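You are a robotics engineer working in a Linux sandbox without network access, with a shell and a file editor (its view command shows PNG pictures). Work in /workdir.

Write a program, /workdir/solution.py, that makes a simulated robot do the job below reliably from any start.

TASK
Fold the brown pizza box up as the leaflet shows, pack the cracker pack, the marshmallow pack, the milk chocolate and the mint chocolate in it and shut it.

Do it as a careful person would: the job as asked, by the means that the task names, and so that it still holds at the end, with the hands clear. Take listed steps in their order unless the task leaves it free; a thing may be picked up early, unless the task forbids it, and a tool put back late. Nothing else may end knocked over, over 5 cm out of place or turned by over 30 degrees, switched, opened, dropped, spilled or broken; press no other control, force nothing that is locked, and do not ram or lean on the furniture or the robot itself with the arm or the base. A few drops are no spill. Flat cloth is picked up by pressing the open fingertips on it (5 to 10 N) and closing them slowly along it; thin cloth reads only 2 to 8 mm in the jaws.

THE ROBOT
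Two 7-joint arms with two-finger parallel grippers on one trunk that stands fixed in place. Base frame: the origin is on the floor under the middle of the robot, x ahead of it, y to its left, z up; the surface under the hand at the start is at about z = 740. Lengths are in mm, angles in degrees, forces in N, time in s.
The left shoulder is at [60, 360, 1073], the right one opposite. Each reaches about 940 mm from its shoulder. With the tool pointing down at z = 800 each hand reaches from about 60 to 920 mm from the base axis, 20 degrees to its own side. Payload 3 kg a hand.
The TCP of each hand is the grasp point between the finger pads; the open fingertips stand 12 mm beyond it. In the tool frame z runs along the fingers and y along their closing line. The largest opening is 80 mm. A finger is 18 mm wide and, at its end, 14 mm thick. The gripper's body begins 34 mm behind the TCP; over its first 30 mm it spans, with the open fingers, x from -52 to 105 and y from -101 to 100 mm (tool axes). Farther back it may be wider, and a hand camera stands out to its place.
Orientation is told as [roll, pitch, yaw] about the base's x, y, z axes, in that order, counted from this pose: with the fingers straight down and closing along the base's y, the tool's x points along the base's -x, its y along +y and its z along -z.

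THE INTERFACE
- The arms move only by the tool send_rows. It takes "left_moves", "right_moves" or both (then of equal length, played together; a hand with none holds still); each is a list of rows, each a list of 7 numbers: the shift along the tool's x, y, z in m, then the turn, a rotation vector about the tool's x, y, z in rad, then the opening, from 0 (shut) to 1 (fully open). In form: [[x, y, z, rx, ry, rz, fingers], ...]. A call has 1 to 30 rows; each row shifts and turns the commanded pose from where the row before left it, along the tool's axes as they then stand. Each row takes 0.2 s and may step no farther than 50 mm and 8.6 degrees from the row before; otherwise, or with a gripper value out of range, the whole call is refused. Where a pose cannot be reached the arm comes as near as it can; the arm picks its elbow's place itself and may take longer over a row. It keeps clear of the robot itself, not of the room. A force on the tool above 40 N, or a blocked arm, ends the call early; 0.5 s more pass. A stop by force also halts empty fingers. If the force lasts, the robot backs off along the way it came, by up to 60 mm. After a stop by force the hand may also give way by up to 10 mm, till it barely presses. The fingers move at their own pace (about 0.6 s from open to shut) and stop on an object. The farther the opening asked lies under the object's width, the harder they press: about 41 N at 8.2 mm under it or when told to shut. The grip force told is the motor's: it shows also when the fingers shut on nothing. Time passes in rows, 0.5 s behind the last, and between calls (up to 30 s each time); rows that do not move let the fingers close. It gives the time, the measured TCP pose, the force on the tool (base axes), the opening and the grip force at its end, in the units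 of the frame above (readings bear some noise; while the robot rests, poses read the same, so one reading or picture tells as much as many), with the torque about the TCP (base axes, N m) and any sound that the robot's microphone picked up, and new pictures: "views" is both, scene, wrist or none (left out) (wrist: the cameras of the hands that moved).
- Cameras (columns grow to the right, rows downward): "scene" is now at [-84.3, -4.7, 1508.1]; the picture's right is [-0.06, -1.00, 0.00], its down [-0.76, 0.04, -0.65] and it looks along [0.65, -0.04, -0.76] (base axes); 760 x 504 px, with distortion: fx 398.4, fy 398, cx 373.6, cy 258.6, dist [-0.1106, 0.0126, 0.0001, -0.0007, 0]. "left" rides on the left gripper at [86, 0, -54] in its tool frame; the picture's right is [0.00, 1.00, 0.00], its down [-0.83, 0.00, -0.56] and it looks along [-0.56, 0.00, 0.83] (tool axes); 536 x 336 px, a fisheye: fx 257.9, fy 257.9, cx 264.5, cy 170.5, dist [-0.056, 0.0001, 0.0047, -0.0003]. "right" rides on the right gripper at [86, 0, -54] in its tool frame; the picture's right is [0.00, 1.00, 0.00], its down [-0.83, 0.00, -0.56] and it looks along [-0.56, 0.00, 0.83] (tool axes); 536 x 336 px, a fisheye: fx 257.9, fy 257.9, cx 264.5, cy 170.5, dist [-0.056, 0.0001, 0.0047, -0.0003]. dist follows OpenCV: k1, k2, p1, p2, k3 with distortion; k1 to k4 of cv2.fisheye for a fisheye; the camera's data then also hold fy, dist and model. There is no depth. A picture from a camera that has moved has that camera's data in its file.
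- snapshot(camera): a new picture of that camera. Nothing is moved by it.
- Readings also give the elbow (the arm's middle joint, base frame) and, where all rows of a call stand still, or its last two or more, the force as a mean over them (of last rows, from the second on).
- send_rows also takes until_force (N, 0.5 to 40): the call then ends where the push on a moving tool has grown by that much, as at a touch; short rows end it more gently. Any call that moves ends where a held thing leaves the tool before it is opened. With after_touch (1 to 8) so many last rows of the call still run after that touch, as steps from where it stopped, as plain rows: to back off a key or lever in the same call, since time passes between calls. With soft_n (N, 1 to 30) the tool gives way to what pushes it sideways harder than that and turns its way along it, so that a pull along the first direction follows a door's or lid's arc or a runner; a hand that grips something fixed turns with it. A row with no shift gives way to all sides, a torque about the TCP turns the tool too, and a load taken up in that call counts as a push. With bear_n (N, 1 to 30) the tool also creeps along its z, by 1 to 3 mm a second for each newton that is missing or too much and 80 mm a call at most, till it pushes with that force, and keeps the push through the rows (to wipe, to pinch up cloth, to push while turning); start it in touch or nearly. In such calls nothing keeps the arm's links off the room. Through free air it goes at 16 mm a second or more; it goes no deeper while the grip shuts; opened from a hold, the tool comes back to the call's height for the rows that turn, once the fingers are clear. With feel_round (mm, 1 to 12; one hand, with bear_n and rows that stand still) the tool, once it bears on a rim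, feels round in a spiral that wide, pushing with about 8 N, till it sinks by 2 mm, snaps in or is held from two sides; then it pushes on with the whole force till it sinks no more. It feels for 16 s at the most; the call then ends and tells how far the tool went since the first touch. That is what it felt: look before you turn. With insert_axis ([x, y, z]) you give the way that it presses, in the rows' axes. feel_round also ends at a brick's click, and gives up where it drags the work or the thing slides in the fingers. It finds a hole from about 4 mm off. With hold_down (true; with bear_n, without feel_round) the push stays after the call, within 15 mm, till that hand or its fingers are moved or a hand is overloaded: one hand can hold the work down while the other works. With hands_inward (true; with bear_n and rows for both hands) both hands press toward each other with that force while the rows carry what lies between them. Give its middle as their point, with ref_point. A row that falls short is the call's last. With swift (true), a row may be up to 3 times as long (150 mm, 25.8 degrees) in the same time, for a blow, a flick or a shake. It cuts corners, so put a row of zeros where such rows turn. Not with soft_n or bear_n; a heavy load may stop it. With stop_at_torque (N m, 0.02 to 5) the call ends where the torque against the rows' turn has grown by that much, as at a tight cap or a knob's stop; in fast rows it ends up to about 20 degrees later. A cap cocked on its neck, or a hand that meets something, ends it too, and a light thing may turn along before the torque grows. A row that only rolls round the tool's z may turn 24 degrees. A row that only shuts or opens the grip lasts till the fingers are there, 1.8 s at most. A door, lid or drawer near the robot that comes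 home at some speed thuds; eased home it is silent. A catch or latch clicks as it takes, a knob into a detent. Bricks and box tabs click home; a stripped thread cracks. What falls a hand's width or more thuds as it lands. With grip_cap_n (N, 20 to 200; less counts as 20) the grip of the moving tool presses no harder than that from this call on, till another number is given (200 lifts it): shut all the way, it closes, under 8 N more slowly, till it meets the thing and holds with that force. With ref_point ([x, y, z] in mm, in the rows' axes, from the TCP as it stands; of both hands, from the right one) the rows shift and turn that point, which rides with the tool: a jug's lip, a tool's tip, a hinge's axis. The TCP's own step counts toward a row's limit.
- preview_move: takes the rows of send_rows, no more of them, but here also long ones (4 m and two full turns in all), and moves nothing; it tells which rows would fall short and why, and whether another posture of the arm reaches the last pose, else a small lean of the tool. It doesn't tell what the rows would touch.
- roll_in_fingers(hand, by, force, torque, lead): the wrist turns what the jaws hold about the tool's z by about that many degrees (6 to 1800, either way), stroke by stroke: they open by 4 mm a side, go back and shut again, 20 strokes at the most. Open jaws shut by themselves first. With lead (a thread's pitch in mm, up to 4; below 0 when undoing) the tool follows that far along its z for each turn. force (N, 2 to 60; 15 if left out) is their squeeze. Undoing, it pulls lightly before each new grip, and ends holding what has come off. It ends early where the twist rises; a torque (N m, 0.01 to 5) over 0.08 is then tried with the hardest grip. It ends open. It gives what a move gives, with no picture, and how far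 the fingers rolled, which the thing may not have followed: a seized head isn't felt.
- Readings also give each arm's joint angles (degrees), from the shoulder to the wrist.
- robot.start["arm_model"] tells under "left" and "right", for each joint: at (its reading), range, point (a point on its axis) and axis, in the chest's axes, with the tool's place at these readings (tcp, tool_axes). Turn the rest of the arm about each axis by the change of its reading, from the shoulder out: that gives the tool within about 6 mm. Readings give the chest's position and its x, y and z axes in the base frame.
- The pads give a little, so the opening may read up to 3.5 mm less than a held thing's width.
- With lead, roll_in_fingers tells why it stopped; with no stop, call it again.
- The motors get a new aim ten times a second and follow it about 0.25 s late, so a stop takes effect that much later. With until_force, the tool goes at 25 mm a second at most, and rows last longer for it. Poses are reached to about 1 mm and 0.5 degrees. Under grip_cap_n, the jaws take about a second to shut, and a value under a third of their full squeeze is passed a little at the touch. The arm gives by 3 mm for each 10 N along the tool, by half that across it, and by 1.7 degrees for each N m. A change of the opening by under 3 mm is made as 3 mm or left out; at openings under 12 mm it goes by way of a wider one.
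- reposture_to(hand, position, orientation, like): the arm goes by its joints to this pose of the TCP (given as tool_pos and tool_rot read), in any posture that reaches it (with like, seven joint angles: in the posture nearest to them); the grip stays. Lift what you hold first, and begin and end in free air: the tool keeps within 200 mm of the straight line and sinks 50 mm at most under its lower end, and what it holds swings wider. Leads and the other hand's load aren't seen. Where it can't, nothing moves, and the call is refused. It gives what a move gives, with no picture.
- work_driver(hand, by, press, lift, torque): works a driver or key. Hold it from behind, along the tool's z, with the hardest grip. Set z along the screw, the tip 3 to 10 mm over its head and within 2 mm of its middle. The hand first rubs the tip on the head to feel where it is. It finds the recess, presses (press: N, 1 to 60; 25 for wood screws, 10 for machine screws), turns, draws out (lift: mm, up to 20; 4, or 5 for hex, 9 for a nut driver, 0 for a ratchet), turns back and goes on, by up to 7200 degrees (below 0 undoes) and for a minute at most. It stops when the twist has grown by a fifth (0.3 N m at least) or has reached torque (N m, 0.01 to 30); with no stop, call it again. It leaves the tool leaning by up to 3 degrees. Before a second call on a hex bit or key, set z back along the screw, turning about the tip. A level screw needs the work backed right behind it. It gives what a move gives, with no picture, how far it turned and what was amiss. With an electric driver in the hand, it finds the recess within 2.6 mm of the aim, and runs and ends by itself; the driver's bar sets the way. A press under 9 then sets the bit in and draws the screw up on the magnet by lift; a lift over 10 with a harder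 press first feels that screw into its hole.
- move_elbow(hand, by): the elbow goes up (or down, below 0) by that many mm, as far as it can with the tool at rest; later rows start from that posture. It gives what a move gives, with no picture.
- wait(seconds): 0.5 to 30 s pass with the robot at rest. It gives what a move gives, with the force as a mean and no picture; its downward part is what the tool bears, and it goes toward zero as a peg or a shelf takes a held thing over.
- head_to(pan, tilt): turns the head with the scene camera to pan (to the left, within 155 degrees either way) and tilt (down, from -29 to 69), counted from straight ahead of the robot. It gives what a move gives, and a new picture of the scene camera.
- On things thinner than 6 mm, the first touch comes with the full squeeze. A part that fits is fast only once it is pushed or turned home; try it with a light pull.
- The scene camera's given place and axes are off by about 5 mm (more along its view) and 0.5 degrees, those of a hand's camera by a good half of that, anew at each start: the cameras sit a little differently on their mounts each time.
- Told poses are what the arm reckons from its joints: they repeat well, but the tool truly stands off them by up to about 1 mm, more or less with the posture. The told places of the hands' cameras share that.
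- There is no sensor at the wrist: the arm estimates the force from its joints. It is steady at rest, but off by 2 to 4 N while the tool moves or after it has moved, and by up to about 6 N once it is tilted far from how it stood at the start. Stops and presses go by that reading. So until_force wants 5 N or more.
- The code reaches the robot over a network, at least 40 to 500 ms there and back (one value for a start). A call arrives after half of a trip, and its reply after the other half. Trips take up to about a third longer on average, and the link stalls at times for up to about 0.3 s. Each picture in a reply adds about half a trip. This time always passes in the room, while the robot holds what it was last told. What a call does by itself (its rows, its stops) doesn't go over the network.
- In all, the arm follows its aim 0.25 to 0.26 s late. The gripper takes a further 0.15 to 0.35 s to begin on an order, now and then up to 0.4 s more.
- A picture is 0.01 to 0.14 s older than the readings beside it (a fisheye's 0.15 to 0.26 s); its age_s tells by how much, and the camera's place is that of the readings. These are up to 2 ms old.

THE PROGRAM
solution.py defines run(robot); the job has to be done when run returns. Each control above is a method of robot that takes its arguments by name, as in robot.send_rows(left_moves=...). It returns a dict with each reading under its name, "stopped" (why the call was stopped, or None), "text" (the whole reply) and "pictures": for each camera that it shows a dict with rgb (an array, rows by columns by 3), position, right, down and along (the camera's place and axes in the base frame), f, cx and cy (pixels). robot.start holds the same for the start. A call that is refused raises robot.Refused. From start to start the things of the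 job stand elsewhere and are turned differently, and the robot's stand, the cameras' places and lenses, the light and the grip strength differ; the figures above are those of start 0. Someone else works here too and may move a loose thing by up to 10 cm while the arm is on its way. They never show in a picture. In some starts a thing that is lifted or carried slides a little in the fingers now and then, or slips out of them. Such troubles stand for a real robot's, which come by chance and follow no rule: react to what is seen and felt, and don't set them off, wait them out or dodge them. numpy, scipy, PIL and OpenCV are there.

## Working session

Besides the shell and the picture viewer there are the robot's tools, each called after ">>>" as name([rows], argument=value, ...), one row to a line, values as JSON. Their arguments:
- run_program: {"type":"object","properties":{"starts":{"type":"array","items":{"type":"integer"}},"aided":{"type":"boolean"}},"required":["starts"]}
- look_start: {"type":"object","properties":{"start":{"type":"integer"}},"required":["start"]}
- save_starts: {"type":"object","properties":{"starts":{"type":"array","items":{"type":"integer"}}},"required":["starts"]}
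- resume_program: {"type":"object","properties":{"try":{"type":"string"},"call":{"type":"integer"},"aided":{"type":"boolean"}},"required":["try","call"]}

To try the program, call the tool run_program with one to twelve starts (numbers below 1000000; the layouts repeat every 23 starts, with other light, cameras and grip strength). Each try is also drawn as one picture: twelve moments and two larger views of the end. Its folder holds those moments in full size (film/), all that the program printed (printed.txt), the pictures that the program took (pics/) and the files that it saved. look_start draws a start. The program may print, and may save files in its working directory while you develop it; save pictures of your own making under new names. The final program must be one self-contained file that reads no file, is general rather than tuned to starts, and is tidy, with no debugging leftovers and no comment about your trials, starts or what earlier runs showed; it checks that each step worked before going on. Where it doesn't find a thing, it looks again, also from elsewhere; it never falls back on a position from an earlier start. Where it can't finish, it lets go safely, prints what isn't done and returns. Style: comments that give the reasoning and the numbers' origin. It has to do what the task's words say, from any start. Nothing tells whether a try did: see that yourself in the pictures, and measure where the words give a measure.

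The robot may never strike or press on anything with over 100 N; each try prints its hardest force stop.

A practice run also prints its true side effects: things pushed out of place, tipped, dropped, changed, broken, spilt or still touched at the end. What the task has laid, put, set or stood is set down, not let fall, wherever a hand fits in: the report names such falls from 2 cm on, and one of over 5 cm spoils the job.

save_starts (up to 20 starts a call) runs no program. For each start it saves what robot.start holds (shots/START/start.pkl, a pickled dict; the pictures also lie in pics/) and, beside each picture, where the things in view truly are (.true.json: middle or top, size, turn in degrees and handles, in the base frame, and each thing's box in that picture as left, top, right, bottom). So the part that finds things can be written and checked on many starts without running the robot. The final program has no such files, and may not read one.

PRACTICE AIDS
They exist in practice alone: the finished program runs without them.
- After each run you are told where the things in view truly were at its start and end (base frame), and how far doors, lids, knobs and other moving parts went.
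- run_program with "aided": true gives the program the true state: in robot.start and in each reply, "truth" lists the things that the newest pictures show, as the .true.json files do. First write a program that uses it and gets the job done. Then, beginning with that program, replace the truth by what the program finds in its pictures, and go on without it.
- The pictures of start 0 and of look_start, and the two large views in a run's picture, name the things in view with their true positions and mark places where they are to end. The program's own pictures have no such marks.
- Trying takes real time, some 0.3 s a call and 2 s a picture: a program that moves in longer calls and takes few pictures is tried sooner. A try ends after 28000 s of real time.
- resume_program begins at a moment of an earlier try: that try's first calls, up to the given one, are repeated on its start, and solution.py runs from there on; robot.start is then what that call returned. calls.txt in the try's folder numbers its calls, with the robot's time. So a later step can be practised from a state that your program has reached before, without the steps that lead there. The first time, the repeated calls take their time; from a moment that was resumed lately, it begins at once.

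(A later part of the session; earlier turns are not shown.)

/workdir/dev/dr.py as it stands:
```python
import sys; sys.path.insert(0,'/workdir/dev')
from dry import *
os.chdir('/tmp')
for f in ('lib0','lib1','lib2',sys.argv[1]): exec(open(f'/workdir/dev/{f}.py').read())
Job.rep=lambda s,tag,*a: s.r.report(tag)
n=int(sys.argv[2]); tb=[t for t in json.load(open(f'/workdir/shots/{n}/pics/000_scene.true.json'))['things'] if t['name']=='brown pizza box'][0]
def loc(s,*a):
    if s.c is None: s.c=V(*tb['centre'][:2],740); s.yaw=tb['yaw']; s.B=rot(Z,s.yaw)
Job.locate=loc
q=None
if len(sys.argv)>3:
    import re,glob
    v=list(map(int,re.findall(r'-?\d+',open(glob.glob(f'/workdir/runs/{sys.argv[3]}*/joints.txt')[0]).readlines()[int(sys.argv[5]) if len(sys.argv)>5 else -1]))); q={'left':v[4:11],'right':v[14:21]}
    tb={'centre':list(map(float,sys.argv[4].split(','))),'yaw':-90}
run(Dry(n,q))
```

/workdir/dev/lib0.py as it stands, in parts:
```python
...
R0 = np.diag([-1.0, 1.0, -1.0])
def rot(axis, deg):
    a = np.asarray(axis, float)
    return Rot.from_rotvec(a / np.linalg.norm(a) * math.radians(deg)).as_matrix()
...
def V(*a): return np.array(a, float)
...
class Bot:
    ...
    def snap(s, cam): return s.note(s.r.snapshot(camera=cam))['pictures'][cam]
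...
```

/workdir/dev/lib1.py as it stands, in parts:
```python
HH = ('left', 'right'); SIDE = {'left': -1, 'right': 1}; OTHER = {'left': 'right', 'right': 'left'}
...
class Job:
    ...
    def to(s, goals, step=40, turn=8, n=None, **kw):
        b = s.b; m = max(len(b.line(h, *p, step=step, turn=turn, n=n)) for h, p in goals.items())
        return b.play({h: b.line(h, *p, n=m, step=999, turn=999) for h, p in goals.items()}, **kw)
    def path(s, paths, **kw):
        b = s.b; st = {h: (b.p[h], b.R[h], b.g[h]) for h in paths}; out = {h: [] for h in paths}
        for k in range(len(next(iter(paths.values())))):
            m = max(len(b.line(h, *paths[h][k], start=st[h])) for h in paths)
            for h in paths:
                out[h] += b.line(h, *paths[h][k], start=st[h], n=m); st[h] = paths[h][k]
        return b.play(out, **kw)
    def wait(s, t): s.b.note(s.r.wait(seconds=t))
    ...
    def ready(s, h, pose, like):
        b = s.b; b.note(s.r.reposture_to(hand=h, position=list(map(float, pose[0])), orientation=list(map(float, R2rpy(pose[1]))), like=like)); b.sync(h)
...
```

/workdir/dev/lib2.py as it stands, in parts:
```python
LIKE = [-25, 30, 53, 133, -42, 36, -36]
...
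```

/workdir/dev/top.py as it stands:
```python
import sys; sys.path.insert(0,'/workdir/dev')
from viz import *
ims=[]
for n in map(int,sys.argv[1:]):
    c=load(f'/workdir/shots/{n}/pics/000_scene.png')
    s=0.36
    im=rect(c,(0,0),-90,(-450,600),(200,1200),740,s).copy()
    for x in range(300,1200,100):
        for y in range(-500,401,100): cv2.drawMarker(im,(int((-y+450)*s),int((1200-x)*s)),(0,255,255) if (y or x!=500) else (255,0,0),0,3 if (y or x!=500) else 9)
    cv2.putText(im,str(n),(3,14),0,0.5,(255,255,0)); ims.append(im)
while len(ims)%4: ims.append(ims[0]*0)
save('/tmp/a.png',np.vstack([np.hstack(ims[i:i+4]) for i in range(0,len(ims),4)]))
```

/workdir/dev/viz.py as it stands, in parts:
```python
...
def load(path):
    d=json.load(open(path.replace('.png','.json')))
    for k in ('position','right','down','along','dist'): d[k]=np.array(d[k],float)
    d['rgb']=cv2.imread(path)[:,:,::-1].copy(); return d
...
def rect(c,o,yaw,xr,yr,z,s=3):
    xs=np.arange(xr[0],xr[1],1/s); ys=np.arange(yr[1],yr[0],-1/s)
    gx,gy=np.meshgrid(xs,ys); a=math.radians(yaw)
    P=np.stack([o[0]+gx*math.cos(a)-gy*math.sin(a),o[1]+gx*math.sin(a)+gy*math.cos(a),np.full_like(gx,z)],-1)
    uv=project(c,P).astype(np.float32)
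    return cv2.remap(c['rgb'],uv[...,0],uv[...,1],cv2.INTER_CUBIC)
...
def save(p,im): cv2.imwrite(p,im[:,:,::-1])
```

View /tmp/a.png

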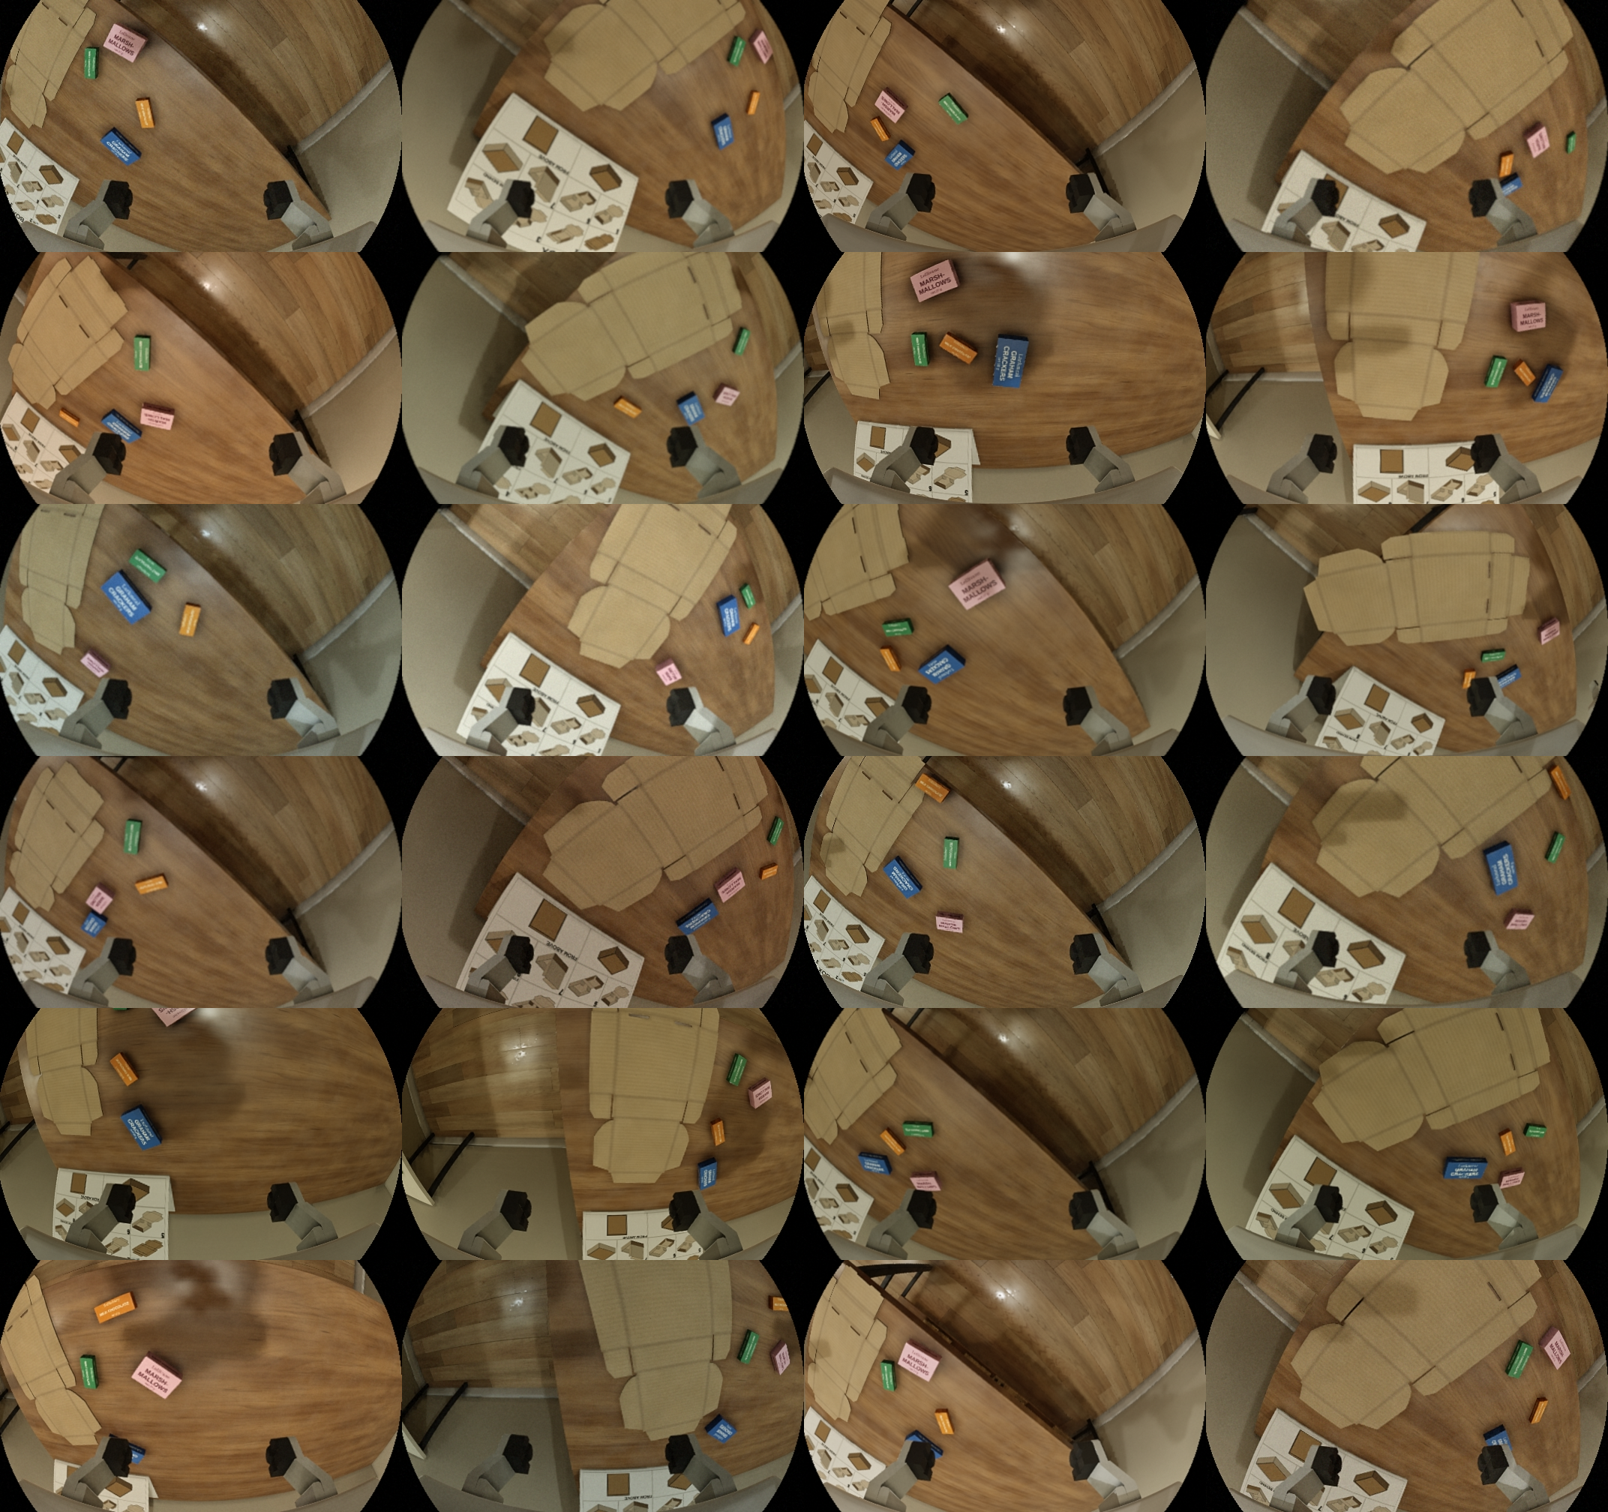

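```bash
cd /workdir; python3 dev/top.py 0 1 2 3 4 5 6 7 8 9 10 11 12 13 14 15 16 17 18 19 20 21 22; python3 -c "
import json
for t in json.load(open('shots/0/pics/000_scene.true.json'))['things']: print(t['name'], t.get('centre'), t.get('size'), t.get('yaw'))
"; cat shots/0/pics/000_scene.json
```

```text
brown pizza box [485.0, -107.0, 741.0] [158.0, 168.0, 3.0] -136.0
cracker pack [808.0, 79.0, 751.0] [105.0, 55.0, 22.0] 35.0
brown pizza box inside None [131.0, 131.0] -136.0
marshmallow pack [543.0, 141.0, 752.0] [75.0, 52.0, 24.0] 55.0
milk chocolate [708.0, 164.0, 748.0] [70.0, 30.0, 16.0] 4.0
mint chocolate [578.0, 51.0, 748.0] [70.0, 30.0, 16.0] -13.0
brown pizza box lid [631.0, -260.0, 741.0] None None
brown pizza box right lid wing [566.0, -327.0, 741.0] None None
brown pizza box lid flap [699.0, -331.0, 741.0] None None
brown pizza box left lid wing [700.0, -198.0, 741.0] None None
brown pizza box back wall [560.0, -186.0, 741.0] None None
brown pizza box right back ear [485.0, -256.0, 741.0] None None
brown pizza box left back ear [634.0, -114.0, 741.0] None None
leaflet [912.0, -374.0, 873.0] [420.0, 193.0, 265.0] -132.0
brown pizza box right side [410.0, -179.0, 741.0] None None
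brown pizza box left side [559.0, -36.0, 741.0] None None
{"position": [-84.3, -4.7, 1508.1], "right": [-0.0592, -0.9982, 0.0], "down": [-0.7591, 0.045, -0.6495], "along": [0.6483, -0.0384, -0.7604], "f": 398.4, "cx": 373.6, "cy": 258.6, "fy": 398.0, "dist": [-0.1106, 0.0126, 0.0001, -0.0007, 0], "model": "radial", "age_s": 0.019}
```

View /tmp/a.png

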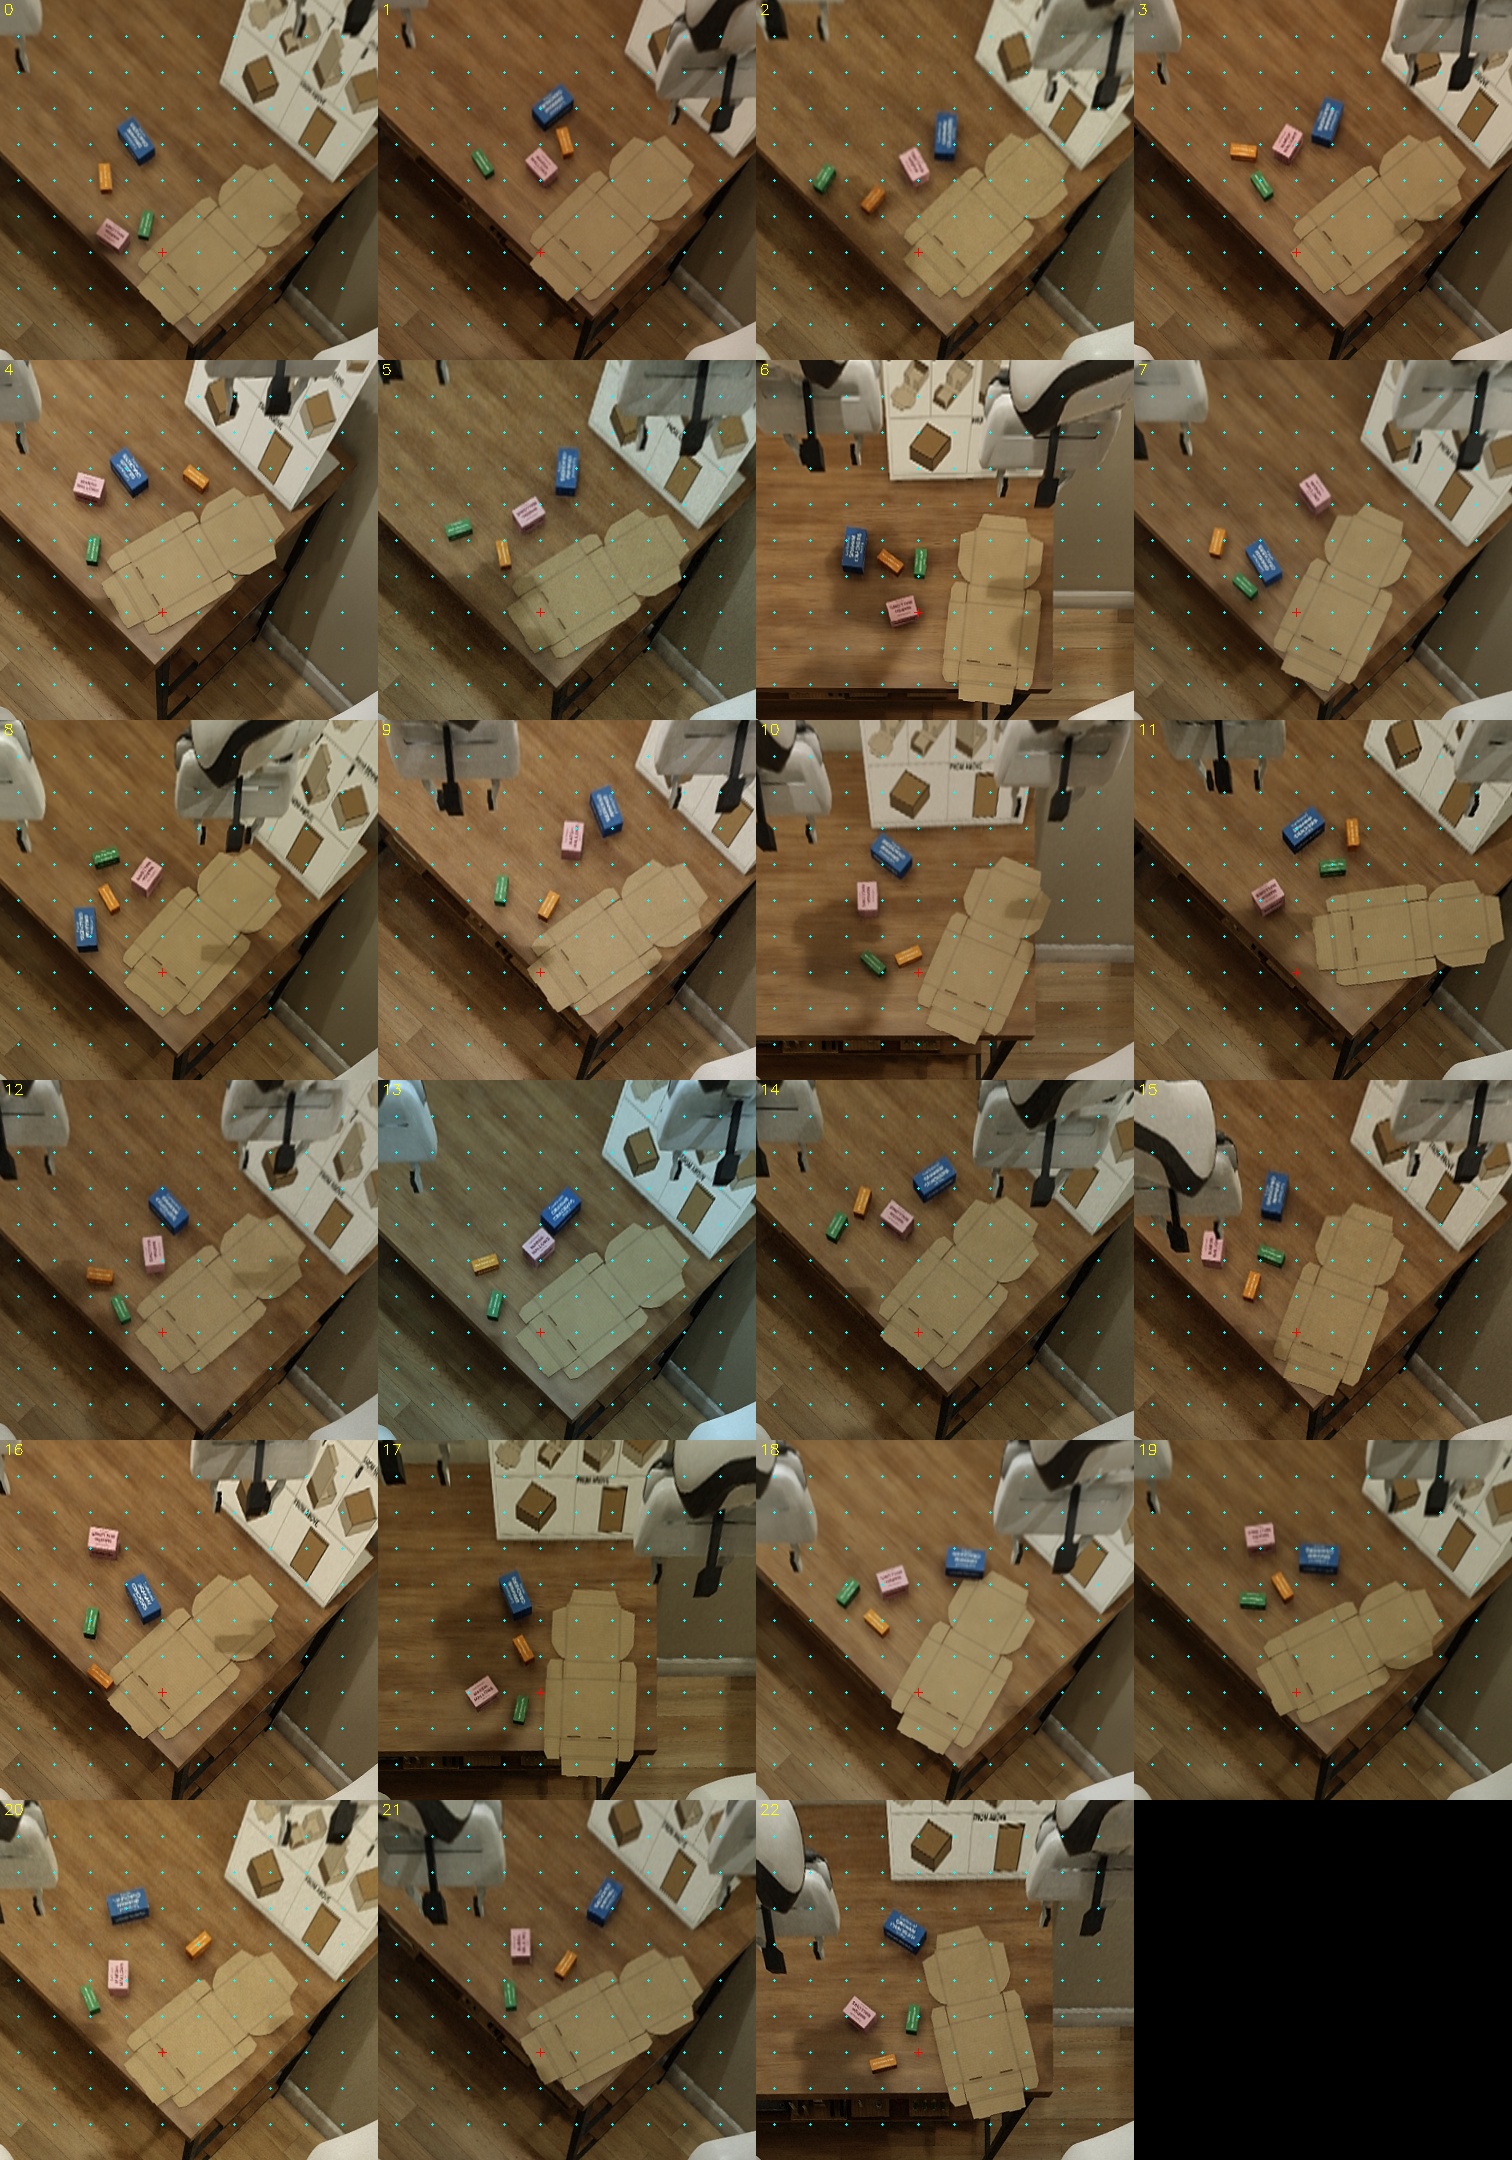

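```bash
cd /workdir; ls runs/023_start17/pics | head -80 | tr '\n' ' '; echo; ls runs/041_start17/pics | tr '\n' ' '; python3 - <<'E'
import sys; sys.path.insert(0,'dev')
from viz import *
ims=[]
for n,cam in ((0,'right'),(13,'right'),(7,'right')):
    c=load(f'shots/{n}/pics/000_{cam}.png')
    t=[t for t in json.load(open(f'shots/{n}/pics/000_scene.true.json'))['things'] if t['name']=='brown pizza box'][0]
    im=rect(c,t['centre'],t['yaw'],(-150,150),(-210,350),743,1.7); ims.append(im)
a=np.hstack(ims)
f=cv2.GaussianBlur(a.astype(np.float32),(0,0),1.5)+4
cg=np.log(f[...,1]/f[...,0]); 
out=[]
for k in range(3):
    s=cg[:,k*ims[0].shape[1]:(k+1)*ims[0].shape[1]]; m=np.median(s[300:700,150:350]); out.append(np.clip(200+(s-m)*800,0,255))
save('/tmp/a.png',np.vstack([a,np.repeat(np.hstack(out)[...,None],3,2).astype(np.uint8)]))
E
```

```text
000_left.json 000_left.png 000_right.json 000_right.png 000_scene.json 000_scene.png 010_left.json 010_left.png 012_left.json 012_left.png 017_right.json 017_right.png 018_scene.json 018_scene.png 035_left.json 035_left.png 038_left.json 038_left.png 053_left.json 053_left.png 054_right.json 054_right.png 070_left.json 070_left.png 071_right.json 071_right.png 073_left.json 073_left.png 074_right.json 074_right.png 075_scene.json 075_scene.png 076_scene.json 076_scene.png 087_left.json 087_left.png 091_left.json 091_left.png 094_left.json 094_left.png 095_scene.json 095_scene.png 099_left.json 099_left.png 102_left.json 102_left.png 103_scene.json 103_scene.png 105_left.json 105_left.png 106_scene.json 106_scene.png 111_left.json 111_left.png 113_scene.json 113_scene.png 116_left.json 116_left.png 117_scene.json 117_scene.png 119_left.json 119_left.png 120_scene.json 120_scene.png 122_left.json 122_left.png 124_left.json 124_left.png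 126_left.json 126_left.png 129_left.json 129_left.png 131_left.json 131_left.png 133_left.json 133_left.png 135_left.json 135_left.png 137_left.json 137_left.png 
287_left.json 287_left.png 288_left.json 288_left.png 289_scene.json 289_scene.png 333_left.json 333_left.png 339_right.json 339_right.png 343_right.json 343_right.png 344_left.json 344_left.png 348_right.json 348_right.png 349_scene.json 349_scene.png 354_left.json 354_left.png 356_left.json 356_left.png 357_scene.json 357_scene.png 359_left.json 359_left.png 360_scene.json 360_scene.png 362_left.json 362_left.png 363_scene.json 363_scene.png 365_left.json 365_left.png 366_scene.json 366_scene.png 369_left.json 369_left.png 372_left.json 372_left.png 373_scene.json 373_scene.png 375_left.json 375_left.png 376_scene.json 376_scene.png 378_left.json 378_left.png 379_right.json 379_right.png 380_scene.json 380_scene.png 382_left.json 382_left.png 383_right.json 383_right.png 384_scene.json 384_scene.png 386_left.json 386_left.png 387_right.json 387_right.png 388_scene.json 388_scene.png 390_left.json 390_left.png 391_right.json 391_right.png 392_scene.json 392_scene.png 394_left.json 394_left.png 395_scene.json 395_scene.png 397_left.json 397_left.png 398_scene.json 398_scene.png 400_left.json 400_left.png 401_scene.json 401_scene.png 404_left.json 404_left.png 405_scene.json 405_scene.png 
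```

View /tmp/a.png

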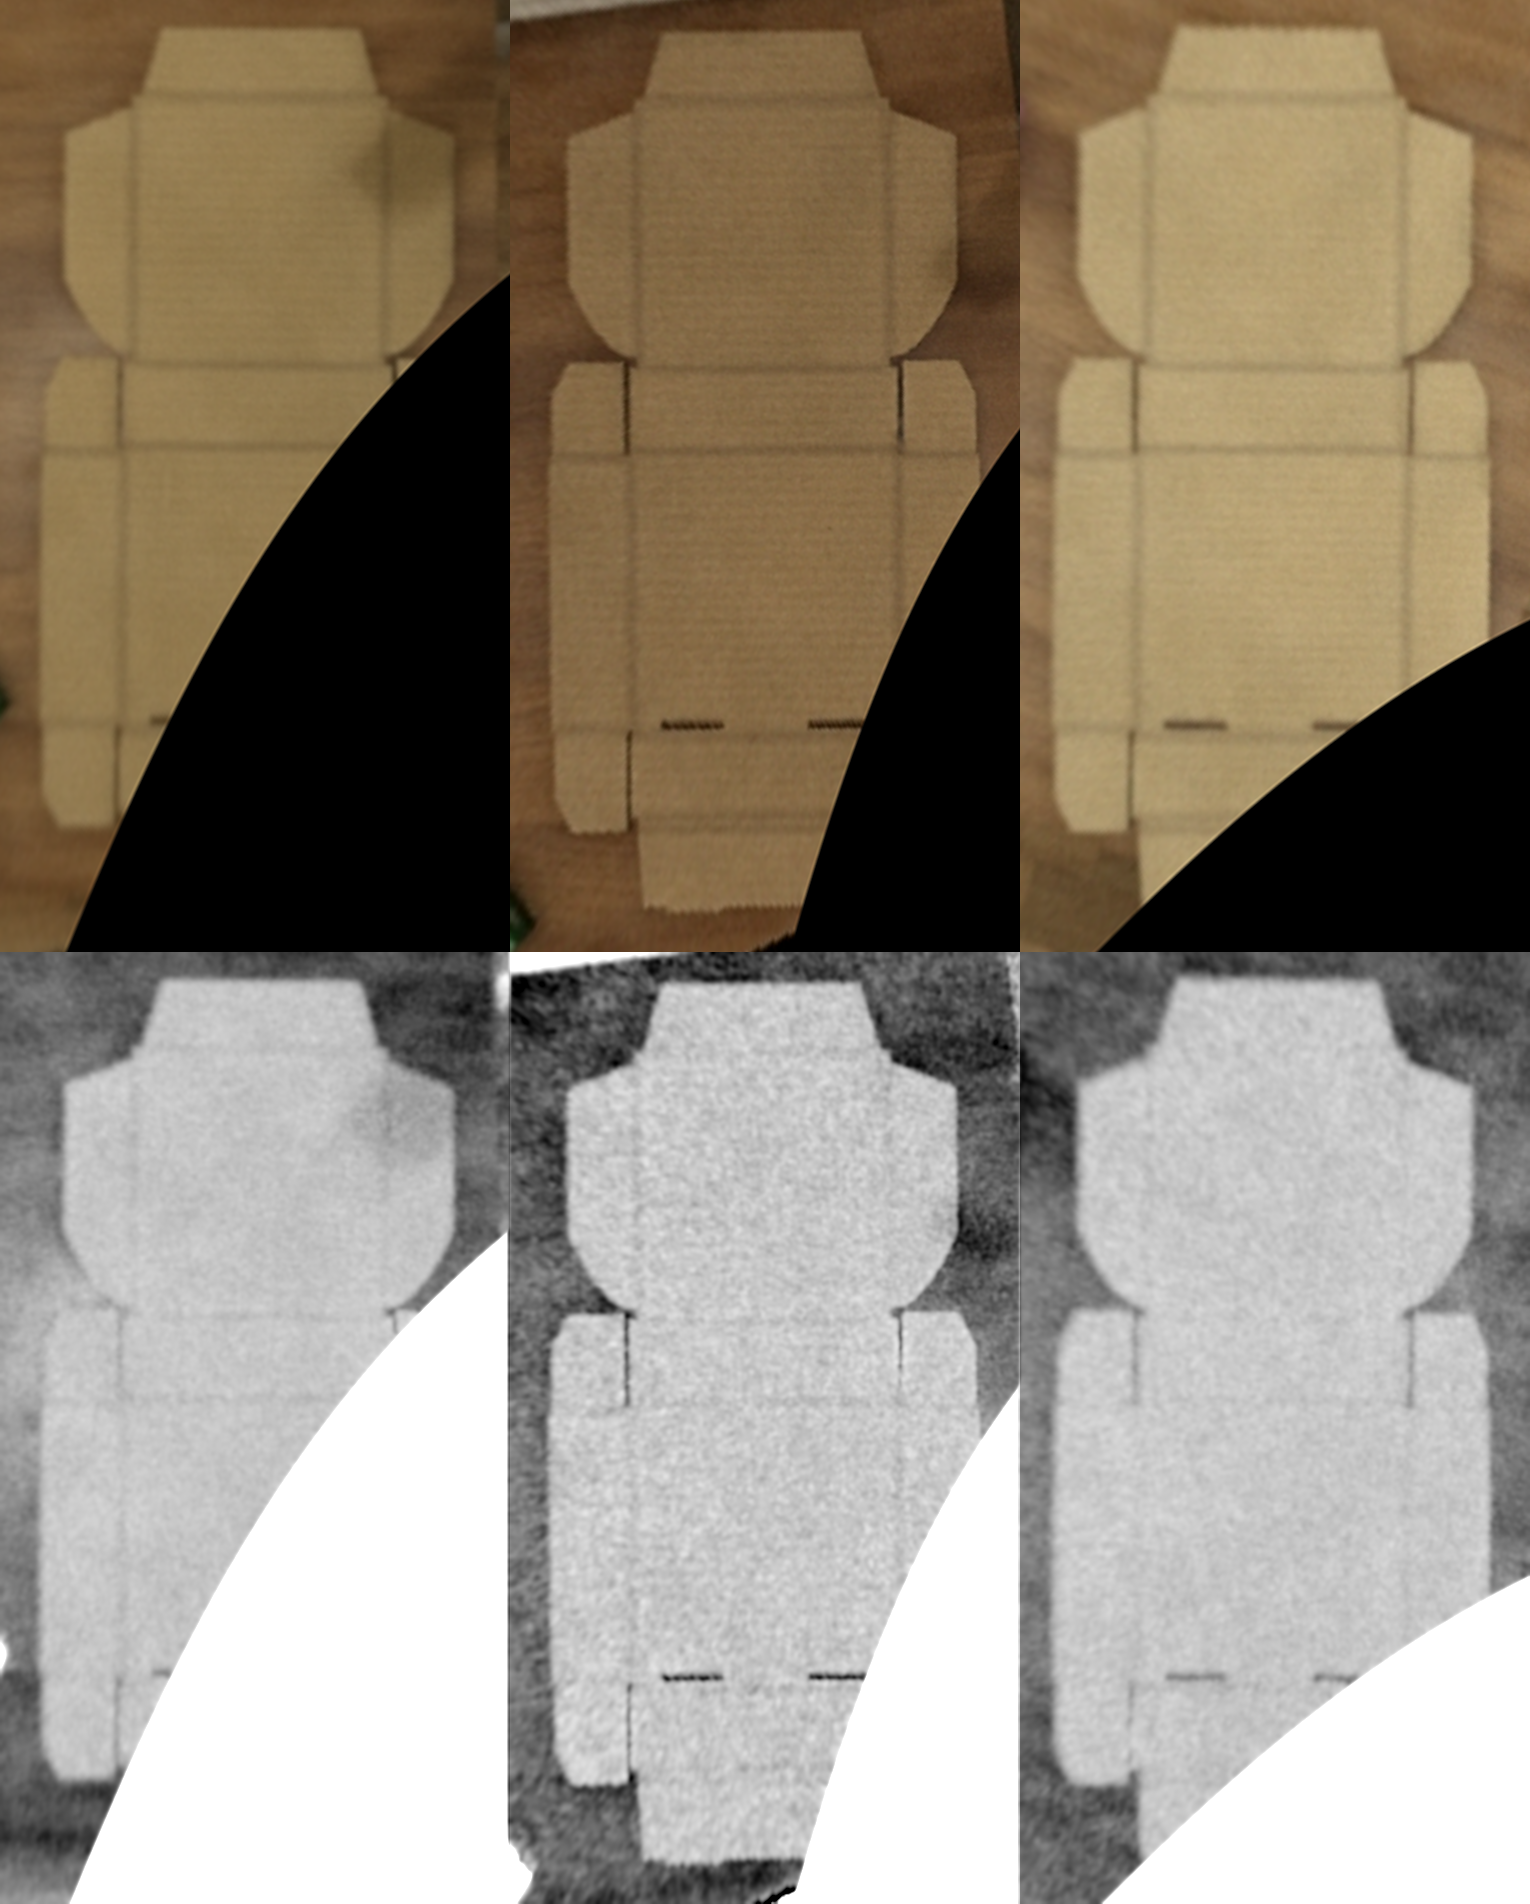

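```bash
cd /workdir; cat > dev/e24.py <<'E'
def run(robot):
    s = Job(robot); b = s.b; t = b.truth['brown pizza box']
    s.c = V(*t['centre'][:2], 740); s.yaw = t['yaw']; s.B = rot(Z, s.yaw)
    m = s.c + s.B @ V(0, 40, 0)
    def view(h, dx, dy, yaw, z): return V(min(m[0], 560) + dx, m[1] - SIDE[h] * dy, 740 + z), rot(Z, yaw) @ R0, 1
    for h in HH: s.ready(h, view(h, 0, 170, SIDE[h] * 90, 220), LIKE)
    for dx, dy, yaw, z in ((0, 150, 90, 190), (-80, 170, 30, 190), (60, 170, 150, 190), (0, 130, 90, 110)):
        s.to({h: view(h, dx, dy, SIDE[h] * yaw, z) for h in HH}); s.wait(0.5)
        for h in HH: b.snap(h)
    b.snap('scene'); print(b.last['time_s'])
E
cat dev/lib0.py dev/lib1.py dev/lib2.py dev/e24.py > solution.py; python3 dev/dr.py e24 0 2>&1 | tail -3
```

```text
    ~~~^^^^^^^^^^
  File "<string>", line 2, in run
KeyError: 'brown pizza box'
```

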